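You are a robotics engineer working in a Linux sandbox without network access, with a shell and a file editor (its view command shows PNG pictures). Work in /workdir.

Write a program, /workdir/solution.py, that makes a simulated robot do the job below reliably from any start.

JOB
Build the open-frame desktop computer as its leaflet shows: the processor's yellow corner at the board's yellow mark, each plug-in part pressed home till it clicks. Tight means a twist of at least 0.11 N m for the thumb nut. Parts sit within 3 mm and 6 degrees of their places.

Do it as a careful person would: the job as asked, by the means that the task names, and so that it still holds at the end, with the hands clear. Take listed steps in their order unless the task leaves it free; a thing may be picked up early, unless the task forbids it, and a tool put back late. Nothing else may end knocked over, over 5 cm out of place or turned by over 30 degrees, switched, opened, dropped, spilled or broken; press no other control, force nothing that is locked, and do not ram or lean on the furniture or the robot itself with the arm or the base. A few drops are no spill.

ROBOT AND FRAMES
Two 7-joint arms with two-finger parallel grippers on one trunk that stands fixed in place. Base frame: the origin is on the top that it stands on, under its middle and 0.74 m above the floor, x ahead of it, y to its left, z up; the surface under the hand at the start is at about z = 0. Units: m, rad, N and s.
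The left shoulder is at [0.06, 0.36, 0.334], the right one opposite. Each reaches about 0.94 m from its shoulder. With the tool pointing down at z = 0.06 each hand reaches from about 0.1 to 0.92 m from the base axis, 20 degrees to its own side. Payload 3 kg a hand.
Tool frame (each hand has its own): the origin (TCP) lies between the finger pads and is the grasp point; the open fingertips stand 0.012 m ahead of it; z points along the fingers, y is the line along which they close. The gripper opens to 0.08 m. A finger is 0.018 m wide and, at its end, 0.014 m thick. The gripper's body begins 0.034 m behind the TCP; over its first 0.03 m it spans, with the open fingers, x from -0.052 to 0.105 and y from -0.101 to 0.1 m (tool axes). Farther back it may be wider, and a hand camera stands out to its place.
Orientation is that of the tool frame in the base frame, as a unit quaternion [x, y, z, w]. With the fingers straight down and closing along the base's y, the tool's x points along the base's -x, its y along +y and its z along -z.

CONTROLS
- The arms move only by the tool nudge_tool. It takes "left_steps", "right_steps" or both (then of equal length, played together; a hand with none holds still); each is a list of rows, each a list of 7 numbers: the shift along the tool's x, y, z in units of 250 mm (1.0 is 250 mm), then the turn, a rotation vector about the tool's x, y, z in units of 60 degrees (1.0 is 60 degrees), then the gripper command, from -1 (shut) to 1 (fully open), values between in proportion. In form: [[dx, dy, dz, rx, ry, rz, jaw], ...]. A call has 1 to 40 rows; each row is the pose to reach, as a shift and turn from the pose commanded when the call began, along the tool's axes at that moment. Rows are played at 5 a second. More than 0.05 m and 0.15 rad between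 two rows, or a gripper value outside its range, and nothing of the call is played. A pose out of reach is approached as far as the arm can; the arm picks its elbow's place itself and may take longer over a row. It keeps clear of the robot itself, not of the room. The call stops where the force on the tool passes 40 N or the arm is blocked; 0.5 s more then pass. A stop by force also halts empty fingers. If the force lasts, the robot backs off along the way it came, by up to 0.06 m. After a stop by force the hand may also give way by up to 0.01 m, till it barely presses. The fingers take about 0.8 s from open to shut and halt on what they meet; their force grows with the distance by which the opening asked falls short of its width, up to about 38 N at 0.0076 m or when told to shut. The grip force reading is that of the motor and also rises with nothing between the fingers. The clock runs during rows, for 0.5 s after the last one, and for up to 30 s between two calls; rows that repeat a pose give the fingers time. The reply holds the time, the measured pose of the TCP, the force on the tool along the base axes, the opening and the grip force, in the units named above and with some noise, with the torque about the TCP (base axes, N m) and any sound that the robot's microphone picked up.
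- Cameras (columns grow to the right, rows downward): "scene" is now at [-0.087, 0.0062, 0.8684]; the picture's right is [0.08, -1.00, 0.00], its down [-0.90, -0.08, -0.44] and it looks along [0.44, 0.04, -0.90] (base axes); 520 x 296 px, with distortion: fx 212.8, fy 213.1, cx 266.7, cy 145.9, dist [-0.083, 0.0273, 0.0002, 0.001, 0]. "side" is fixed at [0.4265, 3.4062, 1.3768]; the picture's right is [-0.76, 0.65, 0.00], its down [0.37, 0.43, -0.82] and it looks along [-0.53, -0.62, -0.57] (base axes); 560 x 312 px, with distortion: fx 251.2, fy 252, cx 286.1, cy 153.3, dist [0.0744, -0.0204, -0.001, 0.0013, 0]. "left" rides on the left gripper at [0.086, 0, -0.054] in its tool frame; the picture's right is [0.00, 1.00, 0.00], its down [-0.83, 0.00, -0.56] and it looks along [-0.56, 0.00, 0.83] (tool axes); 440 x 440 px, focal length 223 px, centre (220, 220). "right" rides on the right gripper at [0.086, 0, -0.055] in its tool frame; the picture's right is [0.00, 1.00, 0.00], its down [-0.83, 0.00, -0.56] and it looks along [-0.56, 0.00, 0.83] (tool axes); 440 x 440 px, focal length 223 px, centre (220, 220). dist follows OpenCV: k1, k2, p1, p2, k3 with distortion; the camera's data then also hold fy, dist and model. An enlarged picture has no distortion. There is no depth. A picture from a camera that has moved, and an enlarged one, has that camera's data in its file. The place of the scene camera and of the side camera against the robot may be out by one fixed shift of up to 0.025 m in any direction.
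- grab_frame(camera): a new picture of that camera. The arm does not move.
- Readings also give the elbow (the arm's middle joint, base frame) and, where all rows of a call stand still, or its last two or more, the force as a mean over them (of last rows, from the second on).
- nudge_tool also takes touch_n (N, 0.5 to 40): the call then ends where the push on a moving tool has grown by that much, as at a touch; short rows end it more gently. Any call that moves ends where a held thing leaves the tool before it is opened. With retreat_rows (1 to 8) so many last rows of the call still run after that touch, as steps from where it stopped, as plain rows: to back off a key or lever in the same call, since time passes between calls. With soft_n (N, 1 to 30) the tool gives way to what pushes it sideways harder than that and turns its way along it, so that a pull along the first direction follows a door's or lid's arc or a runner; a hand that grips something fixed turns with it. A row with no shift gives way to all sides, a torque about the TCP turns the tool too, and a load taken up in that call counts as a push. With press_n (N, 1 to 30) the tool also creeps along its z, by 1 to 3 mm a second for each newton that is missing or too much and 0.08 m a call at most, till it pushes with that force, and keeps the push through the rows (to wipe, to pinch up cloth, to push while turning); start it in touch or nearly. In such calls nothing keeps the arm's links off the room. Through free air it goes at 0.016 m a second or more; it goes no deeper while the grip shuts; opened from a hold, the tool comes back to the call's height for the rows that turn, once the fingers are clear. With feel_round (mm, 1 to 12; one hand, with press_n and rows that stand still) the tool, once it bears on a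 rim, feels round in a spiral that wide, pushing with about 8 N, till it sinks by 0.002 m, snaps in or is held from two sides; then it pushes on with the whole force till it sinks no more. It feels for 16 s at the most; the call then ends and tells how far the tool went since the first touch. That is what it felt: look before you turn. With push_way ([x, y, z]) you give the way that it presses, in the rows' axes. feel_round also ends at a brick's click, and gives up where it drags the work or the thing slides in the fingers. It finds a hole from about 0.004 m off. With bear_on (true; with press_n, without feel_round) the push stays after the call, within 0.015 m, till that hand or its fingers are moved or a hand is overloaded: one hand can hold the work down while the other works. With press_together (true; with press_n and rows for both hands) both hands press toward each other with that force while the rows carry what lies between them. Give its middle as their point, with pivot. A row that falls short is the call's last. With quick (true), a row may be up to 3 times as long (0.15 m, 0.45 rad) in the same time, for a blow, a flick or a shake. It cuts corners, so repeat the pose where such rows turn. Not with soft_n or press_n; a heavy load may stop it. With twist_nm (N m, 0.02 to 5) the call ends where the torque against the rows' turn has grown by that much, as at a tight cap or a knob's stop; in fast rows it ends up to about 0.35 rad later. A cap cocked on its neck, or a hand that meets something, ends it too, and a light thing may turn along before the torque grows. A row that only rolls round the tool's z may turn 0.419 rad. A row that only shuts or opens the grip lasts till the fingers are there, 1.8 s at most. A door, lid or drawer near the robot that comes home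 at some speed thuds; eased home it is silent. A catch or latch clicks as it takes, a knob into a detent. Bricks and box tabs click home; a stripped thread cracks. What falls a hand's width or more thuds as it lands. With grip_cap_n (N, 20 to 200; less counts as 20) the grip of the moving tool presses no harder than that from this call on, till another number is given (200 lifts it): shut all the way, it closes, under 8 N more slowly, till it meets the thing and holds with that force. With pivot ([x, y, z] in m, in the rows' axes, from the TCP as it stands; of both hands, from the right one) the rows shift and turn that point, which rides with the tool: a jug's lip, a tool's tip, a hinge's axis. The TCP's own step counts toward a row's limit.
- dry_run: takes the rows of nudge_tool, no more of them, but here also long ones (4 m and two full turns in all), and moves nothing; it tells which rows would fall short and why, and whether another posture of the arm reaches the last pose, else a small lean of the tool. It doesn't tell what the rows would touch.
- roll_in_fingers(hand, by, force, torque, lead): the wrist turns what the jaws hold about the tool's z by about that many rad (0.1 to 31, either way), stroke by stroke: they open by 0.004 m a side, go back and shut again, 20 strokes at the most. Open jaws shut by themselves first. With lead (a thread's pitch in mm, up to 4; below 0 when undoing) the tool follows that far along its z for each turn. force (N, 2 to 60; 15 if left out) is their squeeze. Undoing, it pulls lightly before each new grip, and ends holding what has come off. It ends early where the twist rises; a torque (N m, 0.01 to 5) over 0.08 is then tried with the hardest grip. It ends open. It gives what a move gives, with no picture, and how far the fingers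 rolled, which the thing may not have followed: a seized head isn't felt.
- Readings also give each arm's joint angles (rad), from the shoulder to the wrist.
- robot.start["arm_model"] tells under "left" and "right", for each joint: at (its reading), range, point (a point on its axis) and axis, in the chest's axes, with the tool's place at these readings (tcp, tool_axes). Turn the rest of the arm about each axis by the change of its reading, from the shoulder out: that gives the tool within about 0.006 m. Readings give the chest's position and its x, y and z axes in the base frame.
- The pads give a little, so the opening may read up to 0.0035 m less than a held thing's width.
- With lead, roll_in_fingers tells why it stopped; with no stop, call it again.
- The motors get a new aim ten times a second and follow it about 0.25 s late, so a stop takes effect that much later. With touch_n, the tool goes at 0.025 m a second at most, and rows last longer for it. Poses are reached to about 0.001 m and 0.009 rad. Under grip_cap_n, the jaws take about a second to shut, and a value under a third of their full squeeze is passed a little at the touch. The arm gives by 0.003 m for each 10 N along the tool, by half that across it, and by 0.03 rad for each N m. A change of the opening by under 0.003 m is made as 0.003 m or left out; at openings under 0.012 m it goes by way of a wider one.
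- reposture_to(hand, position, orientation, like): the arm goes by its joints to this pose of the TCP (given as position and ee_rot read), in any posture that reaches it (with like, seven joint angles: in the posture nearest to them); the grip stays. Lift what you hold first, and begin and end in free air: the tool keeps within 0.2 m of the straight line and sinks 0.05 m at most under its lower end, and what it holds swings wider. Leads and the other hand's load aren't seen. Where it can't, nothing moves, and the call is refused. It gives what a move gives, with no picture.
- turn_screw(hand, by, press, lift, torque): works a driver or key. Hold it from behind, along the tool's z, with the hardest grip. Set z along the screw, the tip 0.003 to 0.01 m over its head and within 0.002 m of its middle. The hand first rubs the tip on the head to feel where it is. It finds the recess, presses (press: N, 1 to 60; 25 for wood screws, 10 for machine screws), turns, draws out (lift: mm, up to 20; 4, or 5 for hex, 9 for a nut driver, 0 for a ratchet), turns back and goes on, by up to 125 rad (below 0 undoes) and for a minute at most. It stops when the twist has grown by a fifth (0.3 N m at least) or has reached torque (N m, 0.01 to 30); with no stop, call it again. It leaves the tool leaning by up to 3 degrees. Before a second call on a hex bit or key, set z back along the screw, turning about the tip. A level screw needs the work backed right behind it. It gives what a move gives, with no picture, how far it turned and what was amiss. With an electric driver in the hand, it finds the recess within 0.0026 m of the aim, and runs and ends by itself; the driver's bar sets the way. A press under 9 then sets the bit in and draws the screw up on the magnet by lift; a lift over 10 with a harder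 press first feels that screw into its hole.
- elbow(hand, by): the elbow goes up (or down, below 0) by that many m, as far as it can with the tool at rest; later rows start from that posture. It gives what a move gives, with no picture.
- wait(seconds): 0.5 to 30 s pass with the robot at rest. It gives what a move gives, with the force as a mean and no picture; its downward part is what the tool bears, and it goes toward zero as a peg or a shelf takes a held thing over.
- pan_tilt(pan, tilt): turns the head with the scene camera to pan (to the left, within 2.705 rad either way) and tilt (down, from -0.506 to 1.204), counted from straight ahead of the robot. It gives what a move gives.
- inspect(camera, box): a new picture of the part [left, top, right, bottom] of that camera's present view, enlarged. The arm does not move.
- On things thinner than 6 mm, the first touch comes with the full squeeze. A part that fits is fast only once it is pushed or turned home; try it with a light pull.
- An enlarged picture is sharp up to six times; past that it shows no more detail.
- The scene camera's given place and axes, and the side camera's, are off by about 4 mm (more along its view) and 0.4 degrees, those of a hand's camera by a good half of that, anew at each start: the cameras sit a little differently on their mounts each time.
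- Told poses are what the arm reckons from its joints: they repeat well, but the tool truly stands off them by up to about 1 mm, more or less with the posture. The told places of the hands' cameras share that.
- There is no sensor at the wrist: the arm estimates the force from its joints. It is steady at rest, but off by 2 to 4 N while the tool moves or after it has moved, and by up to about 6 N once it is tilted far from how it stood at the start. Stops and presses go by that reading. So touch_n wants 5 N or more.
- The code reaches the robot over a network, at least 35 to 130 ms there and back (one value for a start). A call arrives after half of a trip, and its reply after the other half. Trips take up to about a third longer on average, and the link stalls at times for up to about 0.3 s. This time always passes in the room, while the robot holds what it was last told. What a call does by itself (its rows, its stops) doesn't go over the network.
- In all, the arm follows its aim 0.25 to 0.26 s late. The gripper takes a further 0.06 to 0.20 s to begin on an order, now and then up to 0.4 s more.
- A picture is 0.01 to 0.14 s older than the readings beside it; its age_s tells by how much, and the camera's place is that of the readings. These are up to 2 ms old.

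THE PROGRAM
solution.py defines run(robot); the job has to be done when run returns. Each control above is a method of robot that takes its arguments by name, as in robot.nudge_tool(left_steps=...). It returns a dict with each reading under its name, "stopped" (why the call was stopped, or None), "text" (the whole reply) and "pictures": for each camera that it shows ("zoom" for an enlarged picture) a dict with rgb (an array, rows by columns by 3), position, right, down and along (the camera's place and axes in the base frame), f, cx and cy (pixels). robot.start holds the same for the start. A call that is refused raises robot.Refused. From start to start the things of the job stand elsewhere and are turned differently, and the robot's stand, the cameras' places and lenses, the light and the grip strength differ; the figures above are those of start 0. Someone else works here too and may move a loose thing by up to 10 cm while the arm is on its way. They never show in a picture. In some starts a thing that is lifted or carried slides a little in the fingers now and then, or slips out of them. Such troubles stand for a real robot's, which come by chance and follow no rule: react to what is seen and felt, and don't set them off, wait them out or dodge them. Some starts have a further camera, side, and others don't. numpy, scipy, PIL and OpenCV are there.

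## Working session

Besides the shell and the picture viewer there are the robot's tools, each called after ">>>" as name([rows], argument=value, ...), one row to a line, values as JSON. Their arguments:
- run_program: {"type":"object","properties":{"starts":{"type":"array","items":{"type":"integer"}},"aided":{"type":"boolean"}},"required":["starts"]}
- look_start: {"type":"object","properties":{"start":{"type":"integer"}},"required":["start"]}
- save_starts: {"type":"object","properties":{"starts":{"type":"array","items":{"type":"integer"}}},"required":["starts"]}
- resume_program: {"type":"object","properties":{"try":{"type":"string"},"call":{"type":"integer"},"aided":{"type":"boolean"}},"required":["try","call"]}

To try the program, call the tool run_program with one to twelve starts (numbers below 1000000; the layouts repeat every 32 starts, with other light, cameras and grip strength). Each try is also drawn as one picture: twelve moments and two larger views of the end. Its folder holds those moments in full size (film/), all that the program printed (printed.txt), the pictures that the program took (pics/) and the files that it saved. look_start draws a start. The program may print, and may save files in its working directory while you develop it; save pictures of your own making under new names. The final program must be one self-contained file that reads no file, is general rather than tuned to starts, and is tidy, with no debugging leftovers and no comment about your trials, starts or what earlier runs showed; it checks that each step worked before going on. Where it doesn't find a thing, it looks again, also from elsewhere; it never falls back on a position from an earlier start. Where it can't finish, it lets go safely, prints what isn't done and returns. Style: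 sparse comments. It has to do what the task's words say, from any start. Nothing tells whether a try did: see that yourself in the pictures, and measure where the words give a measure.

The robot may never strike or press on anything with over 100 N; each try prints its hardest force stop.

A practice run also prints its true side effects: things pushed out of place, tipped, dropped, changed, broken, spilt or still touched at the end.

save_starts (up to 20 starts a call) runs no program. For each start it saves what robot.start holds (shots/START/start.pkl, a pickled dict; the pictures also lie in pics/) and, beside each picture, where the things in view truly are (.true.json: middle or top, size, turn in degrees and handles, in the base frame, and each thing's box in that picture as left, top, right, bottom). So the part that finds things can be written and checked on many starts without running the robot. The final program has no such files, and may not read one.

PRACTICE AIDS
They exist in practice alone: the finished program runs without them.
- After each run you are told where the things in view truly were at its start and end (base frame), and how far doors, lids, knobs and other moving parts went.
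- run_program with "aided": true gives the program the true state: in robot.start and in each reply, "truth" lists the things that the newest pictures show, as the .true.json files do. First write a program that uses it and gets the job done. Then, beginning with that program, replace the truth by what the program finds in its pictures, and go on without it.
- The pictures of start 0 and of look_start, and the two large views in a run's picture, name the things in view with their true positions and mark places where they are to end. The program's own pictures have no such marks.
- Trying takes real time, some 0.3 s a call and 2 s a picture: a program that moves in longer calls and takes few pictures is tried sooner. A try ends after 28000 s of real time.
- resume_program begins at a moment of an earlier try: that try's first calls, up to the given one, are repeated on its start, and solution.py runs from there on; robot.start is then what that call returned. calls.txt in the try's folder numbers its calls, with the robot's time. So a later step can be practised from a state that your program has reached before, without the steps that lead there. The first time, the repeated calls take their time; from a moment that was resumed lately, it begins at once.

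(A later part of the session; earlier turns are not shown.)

```bash
cd /workdir && cat dev/p3_arm.py dev/p4_hand.py
```

```text
# ---------------------------------------------------------------- arm postures and paths

MOUNT = pose(86.0, 0, -54.5) @ pose(ry=-34.1) @ pose(rz=90)
SHOULDERS = np.array([(60.0, 360.0), (60.0, -360.0)])
HAND_BALLS = np.array([(0, y, -68, 38) for y in (-68, -23, 23, 68)] + [(82, 0, -66, 33), (45, 0, -88, 22), (-38, 0, -63, 26)]
                      + [(0, y, -9, 21) for y in (-48, -16, 16, 48)], float)


def hand_down(x, y, z, yaw=0.0, lean=0.0):
    """Fingers down, the camera toward the robot at yaw 0; a lean of 34 has the camera look straight down."""
    return pose(x, y, z, rz=yaw) @ pose(ry=180 + lean)


def beads(a, b, radius):
    n = int(norm(np.subtract(b, a)) / radius) + 2
    return np.c_[np.linspace(a, b, n), np.full(n, radius)]


STAND = np.vstack([beads((5, 0, 120), (-160, 0, 830), 22), beads((-80, 0, 100), (42, 0, 100), 35),
                   [(0, 0, 30, 54), (-120, 0, 890, 75)]]
                  + [np.r_[beads((x, y, 110), (x, y, 260), 78), beads((x - 5, y, 35), (x - 80, y, 35), 80)]
                     for x, y in SHOULDERS])


class Chain:
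    """One arm's kinematics, with balls that cover its links."""

    def __init__(self, model, chest):
        self.at, self.limits = np.array(model['at']), np.array(model['range'])
        self.points = P = apply(chest, 1000 * np.array(model['point']))
        self.axes = A = unit(np.array(model['axis']))
        tool = pose(*(1000 * np.array(model['tcp'])))
        tool[:3, :3] = Rotation.from_matrix(np.array(model['tool_axes']).T).as_matrix()
        self.tool = chest @ tool
        self.K = np.array([np.cross(np.eye(3), a) for a in A])
        fore = A[4] * np.sign(A[4] @ (P[4] - P[3]))
        balls = [(0, P[0] + s * A[1], 62) for s in (-55, 55)]
        balls += [(2, P[0] + t * (P[2] - P[0]), 60) for t in (0.3, 0.55, 0.8)]
        balls += [(2, P[3] + s * A[3], 62) for s in (-55, 55)]
        balls += [(4, P[4] - d * fore, 60) for d in (320, 250, 190)]
        balls += [(4, P[4] - d * fore + s * A[5], r) for d, r in ((125, 42), (62, 46), (0, 52)) for s in (-55, 55)]
        balls += [(6, apply(self.tool, (0, 0, -d)), 48) for d in (250, 187, 125)]
        balls += [(6, apply(self.tool, b[:3]), b[3]) for b in HAND_BALLS]
        self.link, self.middles, self.radii = (np.array(column) for column in zip(*balls))

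    def links(self, Q):
        d = (np.atleast_2d(Q) - self.at)[..., None, None]
        L = np.tile(np.eye(4), (len(d), 7, 1, 1))
        L[..., :3, :3] += np.sin(d) * self.K + (1 - np.cos(d)) * (self.K @ self.K)
        L[..., :3, 3] = self.points - (L[..., :3, :3] @ self.points[..., None])[..., 0]
        for i in range(1, 7):
            L[:, i] = L[:, i - 1] @ L[:, i]
        return L

    def tools(self, Q):
        return self.links(Q)[:, 6] @ self.tool

    def balls(self, Q, load=()):
        load = np.reshape(load, (-1, 4))
        L = self.links(Q)[:, np.r_[self.link, np.full(len(load), 6)]]
        middles = np.vstack([self.middles, apply(self.tool, load[:, :3])])
        return (L[..., :3, :3] @ middles[..., None])[..., 0] + L[..., :3, 3], np.r_[self.radii, load[:, 3]]

    def solve(self, T, Q, swing=None, rounds=45):
        """Joint angles for T from each seed in Q; `swing` asks for the elbow that far out of the upright plane."""
        Q = np.array(Q, float)
        swing = np.full(len(Q), np.nan) if swing is None else swing
        side = unit(np.cross((0, 0, 1), T[:3, 3] - 200 * T[:3, 2] - self.points[0]))
        for i in range(rounds + 1):
            L = self.links(Q)
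            F = L[:, 6] @ self.tool
            a = (L[..., :3, :3] @ self.axes[..., None])[..., 0]
            p = (L[..., :3, :3] @ self.points[..., None])[..., 0] + L[..., :3, 3]
            error = np.c_[(T[:3, 3] - F[:, :3, 3]) / 300,
                          Rotation.from_matrix(T[:3, :3] @ F[:, :3, :3].transpose(0, 2, 1)).as_rotvec()]
            if i == rounds:
                return Q, norm(error, axis=1) < 1.5e-3
            asked = np.isfinite(swing) * (0.4 if i < rounds - 10 else 0.0)
            row = (np.cross(a, p[:, 3:4] - p) @ side) * (np.arange(7) < 3) / 300 * asked[:, None]
            J = np.concatenate([np.cross(a, F[:, None, :3, 3] - p) / 300, a, row[..., None]], 2)
            error = np.c_[error, asked * (np.nan_to_num(swing) - (p[:, 3] - self.points[0]) @ side) / 300]
            for _ in range(2):
                step = np.linalg.solve(J @ J.transpose(0, 2, 1) + 2e-4 * np.eye(7), J @ error[..., None])[..., 0]
                stuck = ((Q <= self.limits[:, 0] + 0.03) & (step < 0)) | ((Q >= self.limits[:, 1] - 0.03) & (step > 0))
                if not stuck.any():
                    break
                J = J * ~stuck[..., None]
            step *= np.minimum(1, 0.4 / (norm(step, axis=1, keepdims=True) + 1e-9))
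            Q = np.clip(Q + step, self.limits[:, 0] + 0.03, self.limits[:, 1] - 0.03)

    def postures(self, T, near, spare=0):
        way = T[:3, 3] - 200 * T[:3, 2] - self.points[0]
        heading = np.arctan2(way[1], way[0]) * self.axes[0, 2]
        seeds = [(s, heading, 0.25, 0, 2.3, 0, 0.9, roll) for s in (0, -90, 90, -190, 190) for roll in (-2.6, -0.8, 1.0)]
        loose = np.vstack([near, np.random.default_rng(spare).uniform(*self.limits.T, (spare, 7))])
        seeds = np.vstack([seeds, np.c_[np.full(len(loose), np.nan), loose]])
        Q, solved = self.solve(T, seeds[:, 1:], seeds[:, 0])
        return Q[solved]

    def strain(self, Q):
        margin = np.minimum(Q - self.limits[:, 0], self.limits[:, 1] - Q)
        wanted = np.array([0.3, 0.3, 0.3, 0.14, 0.3, 0.3, 0.3])
        elbow = self.balls(Q)[0][:, 5:7, 2].mean(1)
        flipped = np.clip(np.abs(Q[:, 4]) - 0.6, 0, 1.2) * np.clip(1.5 - Q[:, 5] / 0.6, 0, 2)
        return (3 * (np.maximum(0, 1 - margin / wanted) ** 2).sum(1) + 0.35 * np.abs(Q[:, [2, 4]]).sum(1)
                + np.maximum(0, 560 - elbow) / 200 + 2 * flipped)

    def line(self, q, T, splits=4):
        """Joint angles that take the tool from q straight to T, if there are such."""
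        (end,), (solved,) = self.solve(T, [q], rounds=20)
        start, middle = self.tools([q, (q + end) / 2])
        half = start @ twist(untwist(inv(start) @ T) / 2)
        if solved and near(middle, half, 4, 3):
            return [end]
        first = splits and self.line(q, half, splits - 1)
        second = first and self.line(first[-1], T, splits - 1)
        return first + second if second else None


def box_distance(P, T, half):
    d = np.abs(apply(inv(T), P)) - half
    return norm(np.maximum(d, 0), axis=-1) + np.minimum(d.max(-1), 0)


def ball_distance(P, balls):
    square = (P * P).sum(-1)[..., None] + (balls[:, :3] ** 2).sum(1) - 2 * P @ balls[:, :3].T
    return (np.sqrt(np.maximum(square, 0)) - balls[:, 3]).min(-1)


class Space:
    """What an arm has to keep off: the room's boxes, the things' boxes, the robot's stand and the other arm."""

    def __init__(self, chain, room, things, other, load=()):
        self.chain, self.room, self.things, self.load = chain, room, things, load
        self.balls = np.vstack([STAND, np.reshape(other, (-1, 4))])

    def clearances(self, Q, in_transit=True):
        """How far the arm keeps off the robot, the room and the things."""
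        B, r = self.chain.balls(Q, self.load)
        P, r = B[:, 2:], r[2:]
        hand = len(self.chain.radii) - len(HAND_BALLS) - 2
        own = ball_distance(P[:, 5:], self.balls) - r[5:] - 20 * (np.arange(5, len(r)) < hand + 7)
        far = ball_distance(P[:, :5], self.balls[np.abs(self.balls[:, 1] - self.chain.points[0, 1]) > 1]) - r[:5]
        upper = norm(P[:, hand - 3:, None] - B[:, None, :5], axis=-1).min(2) - 60 - r[hand - 3:]
        wrist = norm(P[:, 8:hand, None] - B[:, None, :3], axis=-1).min(2) - 90 - r[8:hand]
        free = np.min([box_distance(P, *b) for b in self.room], 0) - r
        low = np.min([P[..., 2]] + [box_distance(P, *b) for b in self.things], 0) - r
        if not in_transit:
            own, free, low = own[:, :hand - 5], free[:, :hand + 7], low[:, :hand]
        return np.c_[np.hstack([own, far, upper, wrist]).min(1), free.min(1), low.min(1)]

    def clearance(self, Q, in_transit=True):
        return self.clearances(Q, in_transit).min(1)

    def path(self, a, b, attempt=0):
        """A way from a to b that comes close to anything only near an end that lies as close."""
        ends, rng = np.array([a, b]), np.random.default_rng(attempt)
        slack = self.clearances(ends) - 2

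        def clear_part(start, end):
            line = np.linspace(start, end, int(np.abs(end - start).max() / 0.03) + 2)
            margin = (slack + (24 - 11 * attempt) * norm(line[:, None] - ends, axis=-1)[..., None]).min(1)
            clear = (self.clearances(line) > np.minimum(margin, 18)).all(1)
            return line[:np.argmin(np.r_[clear, False])], clear.all()

        if clear_part(a, b)[1]:
            return [a, b]
        trees = [[(a, None)], [(b, None)]]
        for k in range(900):
            middle = a + rng.uniform() * (b - a)
            aim = np.clip(middle + rng.normal(size=7) * min(1.2, 0.15 + k / 150), *(self.chain.limits.T + [[0.1], [-0.1]]))
            tips = []
            for tree in (trees if k % 2 else trees[::-1]):
                node = min(tree, key=lambda n: norm(n[0] - aim))
                line, whole = clear_part(node[0], aim)
                if not whole and len(line) < 6:
                    break
                aim = aim if whole else line[-3]
                tree.append((aim, node))
                tips.append(tree[-1])
            if len(tips) == 2 and whole:
                halves = [[], []]
                for half, node in zip(halves, tips if k % 2 else tips[::-1]):
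                    while node:
                        half.append(node[0])
                        node = node[1]
                return shortened(halves[0][::-1] + halves[1][1:], lambda start, end: clear_part(start, end)[1])
        return None


def shortened(path, passable):
    for _ in range(2):
        points = [q for a, b in zip(path, path[1:]) for q in np.linspace(a, b, 4)[:-1]] + [path[-1]]
        path, i = [points[0]], 0
        while i < len(points) - 1:
            i = next((j for j in range(len(points) - 1, i + 1, -1) if passable(points[i], points[j])), i + 1)
            path.append(points[i])
        path = path[::-1]
    return path


# ---------------------------------------------------------------- one arm with its hand and camera

# Stretches of a pad's outline: both ends and the way out of the pad.
PAD_EDGES = np.array([((8.8, 2.5, 9.3), (8.8, 8, 9.3), (0, 0, 1)), ((8.8, 9.5, 7.5), (8.8, 9.5, -3), (0, 1, 0)),
                      ((-8, 2.5, -6.2), (-8, 7, -6.2), (0, 0, -1)), ((-0.6, 8.1, -6.2), (-6.6, 8.1, -6.2), (0, 1, 0))])


@functools.lru_cache(None)
def hand_shape(opening):
    camera, stalk = [(93, -49), (71, -62), (85, -85), (108, -70)], [(20, -88), (25, -102), (75, -66), (82, -80)]
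    solids = [box(-21, 21, -101, 101, -125, -34, 'finger'), box(-52, -20, -17, 17, -82, -45, 'finger')]
    solids += [Solid([(x, y, z) for x, z in side for y in (-16, 16)], 'finger') for side in (camera, stalk)]
    outline = [(9, 0, 12), (9, 14, 12), (9, 0, -5), (10.5, 25, -22), (10.5, 25, -34), (10.5, 11, -34)]
    return Shape(solids + [Solid([(a * x, side * (opening / 2 + y), z) for x, y, z in outline for a in (-1, 1)], 'finger')
                           for side in (-1, 1)], step=4)


@functools.lru_cache(None)
def finger_shape(opening):
    return Shape(hand_shape(opening).solids[-2:], step=4)


def clearance(shape, T, things):
    """How far the shape at pose T keeps off these (shape, pose) pairs, counted up to 6 mm."""
    least, back = 6.0, inv(T)
    middles = apply(back, [S[:3, :3] @ other.middle + S[:3, 3] for other, S in things])
    for apart, (other, S) in zip(shape.distance(middles), things):
        if apart < other.radius + least:
            corners = apply(inv(S) @ T, shape.points)
            low, high = corners.min(0) - least, corners.max(0) + least
            if (low < other.middle + other.half).all() and (high > other.middle - other.half).all():
                edges = other.edges[:, other.edges[2] > low[2]].T
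                least = min(least, other.distance(corners).min(), shape.distance(apply(back @ S, edges)).min(initial=least))
    return least


def camera_pose(picture):
    T = pose(*(1000 * np.array(picture['position'])))
    T[:3, :3] = Rotation.from_matrix(np.c_[picture['right'], picture['down'], picture['along']]).as_matrix()
    return T


def pad_shift(view, tool, opening):
    """How far the dark finger pads seem to stand off their place, in the tool's axes, and how well they showed."""
    ends = np.array([(edge + np.outer((1, 1, 0), (0, opening / 2, 0))) * (1, side, 1) for edge in PAD_EDGES for side in (-1, 1)])
    a, b, out = (view.project(apply(tool, P)) for P in (ends[:, 0], ends[:, 1], ends[:, 0] + ends[:, 2]))
    across = unit(b - a) @ np.array([[0.0, 1.0], [-1.0, 0.0]])
    across = (across * np.sign((across * (out - a)).sum(1, keepdims=True)))[:, None]
    points, best = np.linspace(ends[:, 0], ends[:, 1], 8), np.zeros(3)
    for span, grain, step in (10, 0.8, 3.0), (1.6, 0.2, 1.2), (0.4, 0.05, 1.0):
        shifts = best + grid((span, span, 1.4 * span), grain) @ MOUNT[:3, :3].T
        uv = view.project(apply(tool, points[:, :, None] + shifts))
        inner, outer = (view.sample(uv + k * step * across, 0.7 * step)[..., 0] for k in (-1, 1))
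        rise = (np.exp(outer) - np.exp(inner)).mean(0)
        if step > 2:
            scores = (np.clip(outer - inner, -0.4, 0.6) - 0.3 * inner).mean((0, 1))
        else:
            scores = (rise / (np.abs(rise).max(1, keepdims=True) + 2)).mean(0)
        best = shifts[scores.argmax()]
    return best, scores.max()


def hand_looking(eye, target, yaw=0.0):
    along = unit(np.subtract(target, eye))
    right = unit(np.cross(pose(rz=yaw)[:3, 0], along))
    T = pose(*eye)
    T[:3, :3] = np.c_[right, np.cross(along, right), along]
    return T @ inv(MOUNT)


class Arm:
    """`T` is the tool's measured pose, `aim` its commanded one, `camera` the camera's true pose on the tool."""

    def __init__(self, robot, side, bench):
        self.robot, self.side, self.bench = robot, side, bench
        self.chain = Chain(robot.start['arm_model'][side], pose(*(1000 * np.array(robot.start['chest position']))))
        self.home = hand_down(260, self.chain.points[0, 1], 480)
        self.jaw, self.other, self.attitude = 80.0, None, self.home
        self.read(robot.start)
        self.aim = self.T
        self.camera = inv(self.T) @ camera_pose(robot.start['pictures'][side])

    def read(self, reply):
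        def value(name):
            return np.array(reply[f'{self.side}_{name}'], float)
        self.T = pose(*(1000 * value('position')))
        self.T[:3, :3] = Rotation.from_quat(value('ee_rot')).as_matrix()
        self.q, self.width = value('joint angles'), 1000 * float(value('grip_width'))
        self.force, self.moment, self.squeeze = value('contact_force'), value('moment'), float(value('finger_force'))
        self.stopped, self.text = reply['stopped'], reply['text']
        heard = ' '.join(line for line in self.text.split('\n') if line.startswith('heard'))
        self.bench.clicks += heard.count('snap') - heard.count('pop')

    @property
    def balked(self):
        """The last move fell short, and not for a light touch."""
        return any(words in self.text for words in ('out of reach', 'was blocked', 'passed its limit'))

    @property
    def held(self):
        return next((thing for thing in self.bench.things if thing.on is self), None)

    def play(self, rows, **options):
        """Runs through rows of (pose, opening); tells whether it got to the end."""
        steps = [[*(untwist(inv(self.aim) @ T) / np.repeat([250, 60], 3)).tolist(), float(jaw) / 40 - 1] for T, jaw in rows]
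        self.read(self.robot.nudge_tool(**{self.side + '_steps': steps}, **options))
        poses, self.jaw = [self.aim] + [T for T, _ in rows], rows[-1][1]
        arrived = not self.stopped and 'out of reach' not in self.text
        if "row's line" in self.text:
            line = [a @ twist(k * untwist(inv(a) @ b)) for a, b in zip(poses, poses[1:]) for k in np.linspace(0, 1, 30)]
            self.aim = min(line, key=lambda T: norm((T - self.T) * (60, 60, 60, 1)))
        else:
            self.aim = poses[-1] if arrived and 'press_n' not in options else self.T
        self.check_hold()
        return arrived

    def check_hold(self, least=0.7):
        """The fingers let go of whatever else they have shut on, once the part has left them."""
        if self.held and self.jaw == 0 and (self.width < least or 'left the tool' in self.text):
            if self.width > 0.7:
                self.open_to(loosened(self.width))
            raise Lost

    def rows(self, a, b, step=25.0):
        d = untwist(inv(a) @ b)
        n = int(max(norm(d[:3]) / step, norm(d[3:]) / 6)) + 1
        return [(a @ twist(d * (k + 1) / n), self.jaw) for k in range(n)]

    def move(self, *goals, step=25.0, **options):
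        rows = [row for a, b in zip((self.aim, *goals), goals) for row in self.rows(a, b, step)]
        return all(self.play(rows[i:i + 40], **options) for i in range(0, len(rows), 40))

    def open_to(self, opening):
        self.play([(self.aim, min(opening, 80.0))])

    @property
    def grip(self):
        return Grip(inv(self.held.local), self.width + 1)

    @property
    def load(self):
        return self.held.part.balls(self.held.local) if self.held else ()

    def space(self, other=None, hands=True):
        """With the other arm at the joint angles `other`; its hand counts only with `hands`."""
        P, r = self.other.chain.balls(self.other.q if other is None else other, self.other.load)
        count = None if hands else len(self.chain.radii) - len(HAND_BALLS) - 1
        return Space(self.chain, self.bench.room, self.bench.boxes(), np.c_[P[0], r][:count], self.load)

    def posture(self, T, space, in_transit=True, thorough=True):
        """The least awkward joint angles for T, with their cost."""
        best = np.inf, None
        for spare in (0, 60, 300) if thorough else (0,):
            Q = self.chain.postures(T, self.q, spare)
            if len(Q):
                free = space.clearance(Q, in_transit)
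                cramped = np.maximum(0, 30 - free) / 15 + np.maximum(0, 15 - free) / 1.5
                cost = self.chain.strain(Q) + cramped + 0.1 * np.abs(Q - self.q).max(1)
                cost[free < 0] = np.inf
                best = min(best, (cost.min(), Q[cost.argmin()]), key=lambda pair: pair[0])
            if best[0] < 3:
                break
        return best

    def go(self, T, q=None):
        """A planned move through free air."""
        space = self.space()
        q = self.posture(T, space)[1] if q is None else q
        if q is None:
            return False
        for attempt in range(3):
            self.rise(40 * attempt)
            path = space.path(self.q, q, attempt)
            if path and self.follow(path, T):
                return True
        log('go failed', self.side, show(T), path is None)  #dbg
        return False

    def swing(self, q, T=None, splits=3):
        """One move by the joints, in shorter steps if the robot won't take it at once; tells whether it got there."""
        goal, self.stopped = self.chain.tools(q)[0] if T is None else T, None
        try:
            self.read(self.robot.reposture_to(hand=self.side, position=(goal[:3, 3] / 1000).tolist(), like=q.tolist(),
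                                              orientation=Rotation.from_matrix(goal[:3, :3]).as_quat().tolist()))
        except self.robot.Refused:
            if splits and np.abs(q - self.q).max() > 0.15 and self.swing((self.q + q) / 2, None, splits - 1):
                return self.swing(q, T, splits - 1)
            needed = self.held or T is not None
            return needed and not self.stopped and near(goal, self.T, 80, 30) and self.move(goal, touch_n=14)
        self.aim = self.T if self.stopped else goal
        self.check_hold()
        return not self.stopped

    def follow(self, path, T):
        stops = [q for a, b in zip(path, path[1:]) for q in np.linspace(a, b, int(np.abs(b - a)[:6].max() / 1.2) + 2)[1:]]
        return all(self.swing(q) or not self.stopped for q in stops[:-1]) and self.swing(stops[-1], T)

    def lifted(self, T, q, space, least=0.0, way=(0, 0, 1)):
        """The first pose on the way up from T that is clear of all things, with its joint angles."""
        best = -np.inf, T, q
        for height in np.arange(least, least + 141, 10):
            above = shifted(T, *(height * np.array(way)))
            (q,), (solved,) = self.chain.solve(above, [q], rounds=12)
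            free = space.clearance(q)[0] - height / 40
            if solved and free > best[0]:
                best = free, above, q
            if not solved or free + height / 40 > 20:
                break
        return best

    def glide(self, *goals):
        """Short straight moves through free air that keep the arm's posture."""
        for T in goals:
            path = self.chain.line(self.q, T)
            if not (path and self.follow([self.q, *path], T)):
                log('glide failed', self.side, show(T), path is None)  #dbg
                return False
        return True

    def rise(self, least=0.0):
        outward = unit(min(self.aim[:2, 3] - SHOULDERS, key=norm))
        for way in (0, 0, 1), (*(0.7 * outward), 0.7):
            free, above, _ = self.lifted(self.aim, self.q, self.space(), least, way)
            if gap(above, self.aim)[0] > 1:
                self.glide(above)
            if free > 0:
                break

    def park(self):
        if gap(self.T, self.home)[0] > 20 and not any(self.go(shifted(self.home, x, 0, z)) for x, z in ((0, 0), (90, 20), (170, -60))):
            raise Trouble(f'the {self.side} arm found no way back')

    def look(self, zoom=1.0, at=None):
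        middle = np.array([220.0, 220.0])
        if at is not None:
            P = apply(inv(self.T @ MOUNT), at)
            middle = np.clip(middle + 223 * P[:2] / max(P[2], 1), 220 / zoom, 440 - 220 / zoom)
        frame = np.clip(np.r_[middle - 220 / zoom, middle + 220 / zoom], 0, 440)
        self.read(self.robot.wait(seconds=0.5))
        self.check_hold()
        picture = self.robot.inspect(camera=self.side, box=frame.tolist())['pictures']['zoom']
        view = View(picture, self.T @ self.camera)
        for arm in self, self.other:
            view.moving[arm] = (finger_shape if arm is self else hand_shape)(round(arm.width)), arm.T
            if arm.held:
                view.moving[arm.held] = arm.held.part.shape, arm.held.T
        return view

    def calibrate(self):
        """Finds where the camera truly sits from a picture of the fingers."""
        self.open_to(50)
        found = []
        for lean in 0, -12, 10, -25:
            if self.go(self.home @ pose(ry=lean)):
                shift, score = pad_shift(self.look(2.1, apply(self.T, (4, 0, 2))), self.T, self.width)
                log('calibration', self.side, shift, score)  #dbg
                found += [shift] * int(score > 0.6)
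                agreed = [other for other in found if norm(other - shift) < 0.6]
                if len(agreed) > 1:
                    self.camera = shifted(self.camera, *-np.mean(agreed, 0))
                    return
        raise Trouble(f'the {self.side} camera does not show the fingers well enough')

    def frame_on(self, points, margin):
        """A picture that just takes in these points."""
        P = apply(inv(self.T @ MOUNT), points)
        uv = P[:, :2] / np.maximum(P[:, 2:], 20)
        low, high = np.maximum(uv.min(0), -0.98), np.minimum(uv.max(0), 0.98)
        half = (high - low).max() / 2 + margin / np.median(P[:, 2])
        view = self.look(np.clip(0.98 / half, 1, 6), apply(self.T @ MOUNT, 100 * np.r_[(low + high) / 2, 1]))
        view.close = True
        return view
```

```bash
cd /workdir && cat dev/p6_grip.py dev/dev.py dev/m1.py
```

```text
# ---------------------------------------------------------------- choosing a grip

DOWN = np.array([0, 0, -1.0])
NUT_OPENING = 19.5
PAD_FACE = np.array([(x, 0, z) for x in np.arange(-8.5, 9) for z in np.arange(-9.875, 12, 0.25)])


class Seat:
    """Where a part belongs on its `base`. It meets the base `mouth` above there, and may be let go from `stands` down."""

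    def __init__(self, part, base, place, mouth, stands=0.0):
        self.part, self.base, self.local, self.mouth, self.stands = part, base, pose(*place), mouth, stands
        self.clicks = part not in (SPACER, BOARD, NUT, PROCESSOR)

    @property
    def T(self):
        return self.base.T @ self.local


class Grip:
    """The tool's pose in the part's frame; the fingertips reach `depth` past the face that they come from."""

    def __init__(self, T, width, depth=0.0, cost=0.0, rough=False):
        self.T, self.width, self.depth, self.cost, self.rough = T, width, depth, cost, rough


@functools.lru_cache(None)
def grips(part, way, tilts=(0,)):
    """Grips that come along `way`, one of the part's axes; the best come first."""
    way, found = np.array(way), []
    down = np.abs(way).argmax()
    for across, sign, whole in itertools.product({0, 1, 2} - {down}, (1, -1), (False, True)):
        body = part.body.copy()
        if whole:
            body[across] = part.shape.points[:, across].min(), part.shape.points[:, across].max()
        size, middle = body[:, 1] - body[:, 0], body.mean(1)
        repeated = down == 2 and (part.turns != 1 and sign < 0 or part.turns in (0, 4) and across == 0)
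        repeated |= whole and (way[2] < 0 or np.abs(body - part.body).max() < 2)
        if size[across] > 68 or repeated or (part is BUTTON and across == 2):
            continue
        T = np.eye(4)
        T[:3, 1], T[:3, 2] = sign * np.eye(3)[across], way
        T[:3, 0] = np.cross(T[:3, 1], T[:3, 2])
        length = size[3 - down - across]
        depths = {min(d, size[down] - 0.3) for d in (3.3, 4.5, 5.5, 6.5, 8, 11, 14, 18, 22)}
        offsets = np.linspace(-1, 1, 11) * max(length / 2 - 9, length / 2 + 4 if length < 45 else 0)
        if part.turns == 0 and across != 2:
            depths, offsets = (depths, [0]) if down == 2 else ([size[down] - 0.3], offsets)
        pads = [grid((8, 0, 9), 1) + (0, side * (size[across] / 2 - 0.8), 3) for side in (-1, 1)]
        for depth, offset, tilt in itertools.product(depths, offsets, tilts):
            G = T.copy()
            G[:3, 3] = middle + way * (depth - size[down] / 2) + offset * T[:3, 0]
            G = G @ pose(ry=tilt) @ pose(z=-12)
            overlap, under = min(1, (length / 2 + 9 - abs(offset)) / min(18, length)), apply(G, PAD_FACE)
            area = ((under > body[:, 0]) & (under < body[:, 1])).all(1).mean() * 18 * 22
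            cost = (16 * min(18, length) / (area + 1) + 2 * (1 - overlap) + abs(offset) / 20 + abs(tilt) / 12
                    + size[across] / 100)
            if (cost < 16 and clearance(finger_shape(round(size[across]) + 2), G, [(part.shape, pose())]) > 0
                    and (not whole or all(part.shape.distance(apply(G, pad)).min() < 0 for pad in pads))):
                found.append(Grip(G, size[across], depth, cost + whole))
    return sorted(found, key=lambda grip: grip.cost)


def equals(part, T):
    """The poses that leave the part looking as it does at T."""
    return [T @ pose(rz=turn) for turn in np.arange(0, 360, 360 / (part.turns or 36))]


def room_for(tool, opening, things):
    """How far the hand keeps off the things, the bench and the zone that the robot guards round its arms' feet."""
    hand = hand_shape(round(2 * opening) / 2)
    palm = apply(tool, hand.samples[hand.samples[:, 2] < -33, :3])[:, :2] - SHOULDERS[int(tool[1, 3] < 0)]
    room = min(norm(palm, axis=1).min() - 103, 0.8 + apply(tool, hand.points)[:, 2].min())
    return room if room < 0 else min(room, clearance(hand, tool, things))


def hidden(tool, things):
    """Does anything stand between the hand's camera and its fingertips?"""
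    eye = (tool @ MOUNT)[:3, 3]
    sight = apply(tool, (0, 0, 8)) - eye
    return any(shape.cast(apply(inv(T), eye), unit(sight)[None] @ T[:3, :3])[0][0] < norm(sight) - 3 for shape, T in things)


def tightness(room):
    return np.inf if room < 0.3 else 1.5 / (room + 0.3)


def awkward(tool):
    return 0.1 * (1 + tool[0, 0])


def loosened(width):
    return max(12.0, width + 4)


def screwing(tool, seat):
    return hand_down(*seat.T[:2, 3], seat.T[2, 3] + 16.5, yaw_of(tool) + 180)


def nut_hold(aside, lean):
    """Leans the hand about its fingertips and sets the pads' middle aside from the nut's."""
    return pose(aside, 0, 12, ry=lean) @ pose(z=-12)


class Plan:
    """`arm` takes the thing with `grip`; with a `second` grip it then hands it to the other arm."""

    def __init__(self, cost=np.inf, arm=None, grip=None, opening=None, tool=None, second=None):
        self.cost, self.arm, self.grip, self.opening, self.tool, self.second = cost, arm, grip, opening, tool, second


class Planner:
    """Weighs grips on one thing; `slack` is how much tighter than planned a seat may turn out."""

    def __init__(self, bench, thing, slack=0.0, without=()):
        self.bench, self.thing, self.slack = bench, thing, slack
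        self.efforts, self.rooms, self.known_seconds = {}, {}, {}
        self.things = bench.standing(thing, *without) + bench.walls()[:2]

    def effort(self, arm, T):
        key = arm, tuple(np.round(T[:3, 3] / 30)), tuple(np.round(T[:3, :3].ravel() * 3))
        if key not in self.efforts:
            space = Space(arm.chain, self.bench.room, [], ())
            self.efforts[key] = 0.4 * arm.posture(T, space, False, abs(T[2, 2]) < 0.8)[0]
        return self.efforts[key] + self.refusals(arm, T)

    def refusals(self, arm, T):
        return sum(2 * near(S, T, 15, 181) + 7 * near(S, T, 6, 20) for other, S in self.bench.refused if other is arm)

    def taking(self, tool, grip):
        """The cost of taking the thing with the tool there, and how far to open for it."""
        options = []
        for extra in 16, 10, 6:
            opening = max(12, min(80, grip.width + extra))
            room = room_for(tool, opening, self.things)
            options.append((tightness(room) + 4 / extra, opening))
            if room > 3:
                break
        cost, opening = min(options)
        return cost + (np.isfinite(cost) and hidden(tool, self.things)), opening

    def setting(self, tool, grip, seat):
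        """The cost of setting the thing down with the tool there, and how far above its seat to let go."""
        if seat.part is NUT:
            upright = screwing(tool, seat)
            cost = tightness(room_for(shifted(tool, z=4), 20, self.things) + self.slack) + 4 * hidden(upright, self.things)
            return cost + (np.isfinite(cost) and 60 / (np.ptp(self.arc(upright)) + 1)), 0.0
        options = [(np.inf, 0.0)]
        for rise in np.unique(np.linspace(0, seat.stands, 3)):
            above = shifted(tool, z=rise)
            room = min(room_for(above, opening, self.things) for opening in (grip.width, loosened(grip.width)))
            options.append((tightness(room if room > 0.3 else min(0.3, room + self.slack)) + (0.7 + rise / 3 if rise else 0), rise))
            if room > 2:
                break
        return min(options)

    def arc(self, tool, hold=(0, 0)):
        """How far the hand can roll either way round a nut."""
        def free(angle):
            key = round(yaw_of(tool @ pose(rz=angle)) / 2), hold
            if key not in self.rooms:
                self.rooms[key] = room_for(tool @ pose(rz=angle) @ nut_hold(*hold), NUT_OPENING, self.things)
            return self.rooms[key] > 0.5
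        return np.array([way * len(list(itertools.takewhile(free, way * np.arange(1, 25)))) for way in (-2, 2)])

    def endings(self, grip, seat):
        return [(*self.setting(T @ grip.T, grip, seat), T @ grip.T) for T in equals(seat.part, seat.T)]

    def easiest(self, arm, options):
        """Of (cost, extra, tool) options, the best once the arm's effort is counted."""
        best = np.inf, None, None
        for cost, extra, tool in sorted(options, key=lambda option: option[0] + awkward(option[2])):
            if cost + awkward(tool) >= best[0]:
                break
            best = min(best, (cost + awkward(tool) + self.effort(arm, tool), extra, tool), key=lambda option: option[0])
        return best

    def direct(self, seat):
        """One hand takes the thing from above and sets it in."""
        part, best = self.thing.part, Plan()
        for grip in grips(part, tuple(DOWN), (0, -15, 15)) if self.thing.T[2, 2] > 0.7 else ():
            if grip.cost + 0.7 >= best.cost:
                break
            ends = self.endings(grip, seat)
            if grip.cost + min(end[0] for end in ends) + 0.4 >= best.cost:
                continue
            starts = [(*self.taking(T @ grip.T, grip), T @ grip.T) for T in equals(part, self.thing.T)]
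            for arm in self.bench.arms:
                start, end = self.easiest(arm, starts), self.easiest(arm, ends)
                if grip.cost + start[0] + end[0] < best.cost:
                    best = Plan(grip.cost + start[0] + end[0], arm, grip, *start[1:])
        return best

    def seconds(self, seat, arm):
        """The best few grips with which that arm can set the thing in, each with its cost."""
        if arm not in self.known_seconds:
            found = []
            for grip in grips(seat.part, tuple(DOWN)):
                if found and grip.cost > found[0][0] + 1.2:
                    break
                cost = grip.cost + self.easiest(arm, self.endings(grip, seat))[0]
                found = sorted(found + [(cost, grip)], key=lambda pair: pair[0])
            self.known_seconds[arm] = [(cost, grip) for cost, grip in found[:30] if np.isfinite(cost)]
        return self.known_seconds[arm]

    def least(self, seat, *arms):
        """What it costs to set the thing in with the best of these arms, wherever it is taken from."""
        return min([cost for arm in arms for cost, _ in self.seconds(seat, arm)], default=np.inf)

    def relayed(self, seat):
        """One hand takes the thing as it lies and hands it to the other."""
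        part, best = self.thing.part, Plan()
        for arm in self.bench.arms:
            seconds = self.seconds(seat, arm.other)
            for T in equals(part, self.thing.T) if seconds else ():
                way = np.round(DOWN @ T[:3, :3] * 0.62)
                if DOWN @ T[:3, :3] @ way < (0.8 if part.turns else 0.99):
                    continue
                for grip in grips(part, tuple(way), (0, -15, 15, -30, 30)):
                    if grip.cost + seconds[0][0] + 0.8 >= best.cost:
                        break
                    cost, opening = self.taking(T @ grip.T, grip)
                    cost += grip.cost
                    for more, second in seconds:
                        if cost + more >= best.cost:
                            break
                        total = cost + more + tightness(between(grip, second))
                        if total < best.cost and total + self.effort(arm, T @ grip.T) < best.cost:
                            best = Plan(total + self.effort(arm, T @ grip.T), arm, grip, opening, T @ grip.T, second)
        return best

    def pinch(self, v):
        """Judges a pinch given by yaw, lean, roll and a shift from the thing's middle: (cost, (grip, opening), tool)."""
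        thing = self.thing
        tool = hand_down(*thing.middle, *v[:2]) @ pose(rx=v[2]) @ pose(v[3], 0, v[5])
        P = apply(inv(tool) @ thing.T, thing.part.shape.samples[:, :3])
        P = P[(np.abs(P[:, 0]) < 9) & (P[:, 2] < 12)]
        if len(P) < 4 or P[:, 2].min() < -26 or not 3 < np.ptp(P[:, 1]) < 72:
            return np.inf, None, None
        width, middle = np.ptp(P[:, 1]), (P[:, 1].max() + P[:, 1].min()) / 2
        ends = [P[side * (P[:, 1] - middle) > width / 2 - 0.5] for side in (-1, 1)]
        hold = min(np.minimum(9 - np.abs(end[:, 0]), 12 - end[:, 2]).max() for end in ends)
        aside = np.sign(v[4]) * np.clip(abs(v[4]) - 25, 0, 38 - width / 2)
        tool, opening = tool @ pose(y=middle + aside), np.clip(width + 2 * abs(aside) + 9, 12, 80)
        skew = 1 - np.abs(tool[:3, 1] @ thing.T[:3, :3]).max() if thing.part.turns else 0
        cost = 8 / (hold + 0.01) + 20 * skew + abs(v[1]) / 40 + abs(v[2]) / 15 + abs(v[3]) / 40 + (abs(middle) + abs(aside)) / 6
        if cost < 25:
            wrist = np.array([apply(tool, (0, 0, -back)) for back in (130, 190, 250, 310)])
            free = min([ball_distance(wrist, STAND).min() - 20] + [box_distance(wrist, *b).min() for b in self.bench.room]) - 55
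            room = min(room_for(tool, jaw, self.things) for jaw in np.linspace(opening, width, 2 + int(abs(aside) / 6)))
            cost += min(tightness(room), 30 - room) + max(0, 10 - free) / 5
        else:
            cost += 60
        return cost, (Grip(inv(thing.T) @ tool, width, 18 - P[:, 2].min(), rough=True), opening), tool

    def rough(self):
        """Any pinch by which the thing can be carried to a roomier place."""
        rng, reach = np.random.default_rng(len(self.bench.refused)), self.thing.part.radius
        low, high = np.array([(-180, -35, -25, -reach - 6, -60, -reach / 2 - 12), (180, 60, 25, reach + 6, 60, 6)])
        seeds = rng.uniform(low, high, (2500, 6))
        seeds[:, 1:3] *= rng.random((2500, 2)) < (0.7, 0.3)
        options = []
        for v in sorted(seeds, key=lambda v: self.pinch(v)[0])[:24]:
            best = self.pinch(v)
            for spread in 0.97 ** np.arange(70):
                step = rng.normal(size=6) * spread * (12, 12, 8, 5, 15, 3) * (rng.random(6) < 0.5)
                trial = self.pinch(v + step)
                v, best = (v + step, trial) if trial[0] < best[0] else (v, best)
            options += [best] * int(best[0] < 30)
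        log('pinches', np.array([option[0] for option in options]))  #dbg
        (cost, extra, tool), arm = min(((self.easiest(arm, options), arm) for arm in self.bench.arms), key=lambda pair: pair[0][0])
        return Plan() if tool is None else Plan(cost, arm, *extra, tool)


def between(first, second):
    """The room between two hands that hold one part."""
    least = 6.0
    for a, b in (first.width, second.width + 10), (loosened(first.width) + 2, second.width):
        least = min(least, clearance(hand_shape(round(a)), first.T, [(hand_shape(round(b)), second.T)]))
        if least < 0.3:
            break
    return least


import pickle, time, traceback, json, base64, warnings
warnings.filterwarnings('ignore', 'Gimbal')
np.set_printoptions(suppress=True, precision=2, linewidth=200)
LOG = open('log.txt', 'w')
PARTS = {k: v for k, v in globals().items() if isinstance(v, Part)}
def log(*a):
    print(*[round(float(x), 2) if isinstance(x, (float, np.floating)) else ','.join('%.1f' % v for v in x) if isinstance(x, np.ndarray) and x.ndim == 1 else x for x in a], file=LOG, flush=True)
def show(T):
    return np.r_[T[:3, 3], Rotation.from_matrix(T[:3, :3]).as_euler('xyz', degrees=True)]
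class Spy:
    def __init__(s, robot):
        s.r = robot; s.start = robot.start; s.Refused = robot.Refused; s.n = 0; s.full = open('full.txt', 'w'); s.t = 0; s.t0 = time.time()
    def __getattr__(s, name):
        def f(**kw):
            s.n += 1
            brief = {k: (np.round(v[-1], 3).tolist(), len(v)) if k.endswith('_steps') else v for k, v in kw.items()}
            try: r = getattr(s.r, name)(**kw)
            except s.Refused as e:
                log('#%d' % s.n, name, 'REFUSED', e); print('#%d' % s.n, name, brief, 'REFUSED', e, file=s.full, flush=True); raise
            print('#%d' % s.n, name, brief, '\n' + r['text'], file=s.full, flush=True)
            s.t = r.get('t', s.t)
            if name == 'inspect' or name == 'wait' and 'heard' not in r['text'] and not r['stopped']: pass
            else:
                extra = [l for l in r['text'].split('\n') if l and not l.startswith(('t:', 'left_', 'right_', 'chest', 'head pan', 'left joints allow', 'right joints allow', 'stops so far'))]
                side = kw.get('hand') or ('left' if 'left_steps' in kw else 'right')
                opts = {k: v for k, v in kw.items() if not k.endswith('_steps') and k not in ('hand', 'position', 'orientation', 'like')}
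                if (extra or set(opts) - {'touch_n', 'pan', 'tilt'} or r['stopped']) and side + '_position' in r:
                    log('#%d' % s.n, name, opts, 'z %.1f F' % (1000 * r[side + '_position'][2]), np.array(r[side + '_contact_force']), 'Mz', r[side + '_moment'][2], 'w %.1f' % (1000 * r[side + '_grip_width']), ' | '.join(extra).replace('the force on the tool changed by as much as was asked', 'TOUCH').replace("; the commanded pose now lies on the row's line, as far along as the tool got", ' (on line)'))
            return r
        return f
def checkpoint(job, label, *_):
    import io, sys, types
    def plain(o, memo):
        if isinstance(o, Spy): return ('@', 'robot')
        if isinstance(o, Part): return ('@', [k for k, v in PARTS.items() if v is o][0])
        if type(o).__name__ in ('Thing', 'Arm', 'Bench', 'Job', 'Chain', 'Seat', 'Grip'):
            if id(o) not in memo:
                memo[id(o)] = None; memo[id(o)] = (type(o).__name__, {k: plain(v, memo) for k, v in o.__dict__.items()})
            return ('#', id(o))
        if isinstance(o, list): return [plain(x, memo) for x in o]
        if isinstance(o, tuple): return ('()', [plain(x, memo) for x in o])
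        if isinstance(o, dict): return ('{}', [(plain(k, memo), plain(v, memo)) for k, v in o.items()])
        if isinstance(o, View): return None
        return o
    memo = {}; root = plain(job, memo)
    pickle.dump((job.robot.n, root, memo), open('ck_%s.pk' % label, 'wb'))
    log('== checkpoint', label, 'call', job.robot.n, 't', job.robot.t, 'real %.0f' % (time.time() - job.robot.t0))
def restore(data, robot):
    n, root, memo = pickle.loads(data); made = {k: object.__new__(globals()[c]) for k, (c, _) in memo.items()}
    def back(o):
        if isinstance(o, list): return [back(x) for x in o]
        if isinstance(o, tuple):
            t, v = o
            return (robot if v == 'robot' else PARTS[v]) if t == '@' else made[v] if t == '#' else tuple(back(x) for x in v) if t == '()' else {back(a): back(b) for a, b in v}
        return o
    for k, (c, d) in memo.items(): made[k].__dict__.update({a: back(b) for a, b in d.items()})
    robot.n = n
    for o in made.values():
        for a, v in dict(Bench=dict(refused=[], barren=[], sweeps=1), Job=dict(doubts=[], missing=None, moves=0), Thing=dict(doubtful=False, origin=np.eye(4)), Arm=dict(attitude=hand_down(0, 0, 0))).get(type(o).__name__, {}).items(): o.__dict__.setdefault(a, v)
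    return back(root)
def dump(tag, robot, views, shape, T0, T):
    names = {id(p.shape): k for k, p in PARTS.items()}
    def name(sh): return names.get(id(sh)) or [(s.points, s.paint) for s in sh.solids]
    pickle.dump(dict(shape=name(shape), T0=T0, T=T, views=[dict(rgb=v.rgb, f=v.f, c=v.c, T=v.T, others=[(name(s), X) for s, X in v.others]) for v in views]), open('%03d_%s.pk' % (robot.n, tag), 'wb'))
def run(robot):
    robot=Spy(robot)
    try:
        if STATE: job=restore(STATE,robot); [a.read(robot.start) for a in job.bench.arms]
        else: job=Job(robot)
        try:
            if not STATE:
                job.bench.overview(); job.bench.survey(); job.list_seats(); checkpoint(job,'survey')
            job.build()
        except (Trouble, robot.Refused) as e:
            log('STOPPED',e,traceback.format_exc()); print('Stopped:',e,len(job.seats))
        job.withdraw(); log('END',robot.n,robot.t,job.doubts); print(job.doubts)
    except Exception: log('EXC',traceback.format_exc()); print('EXC')
```

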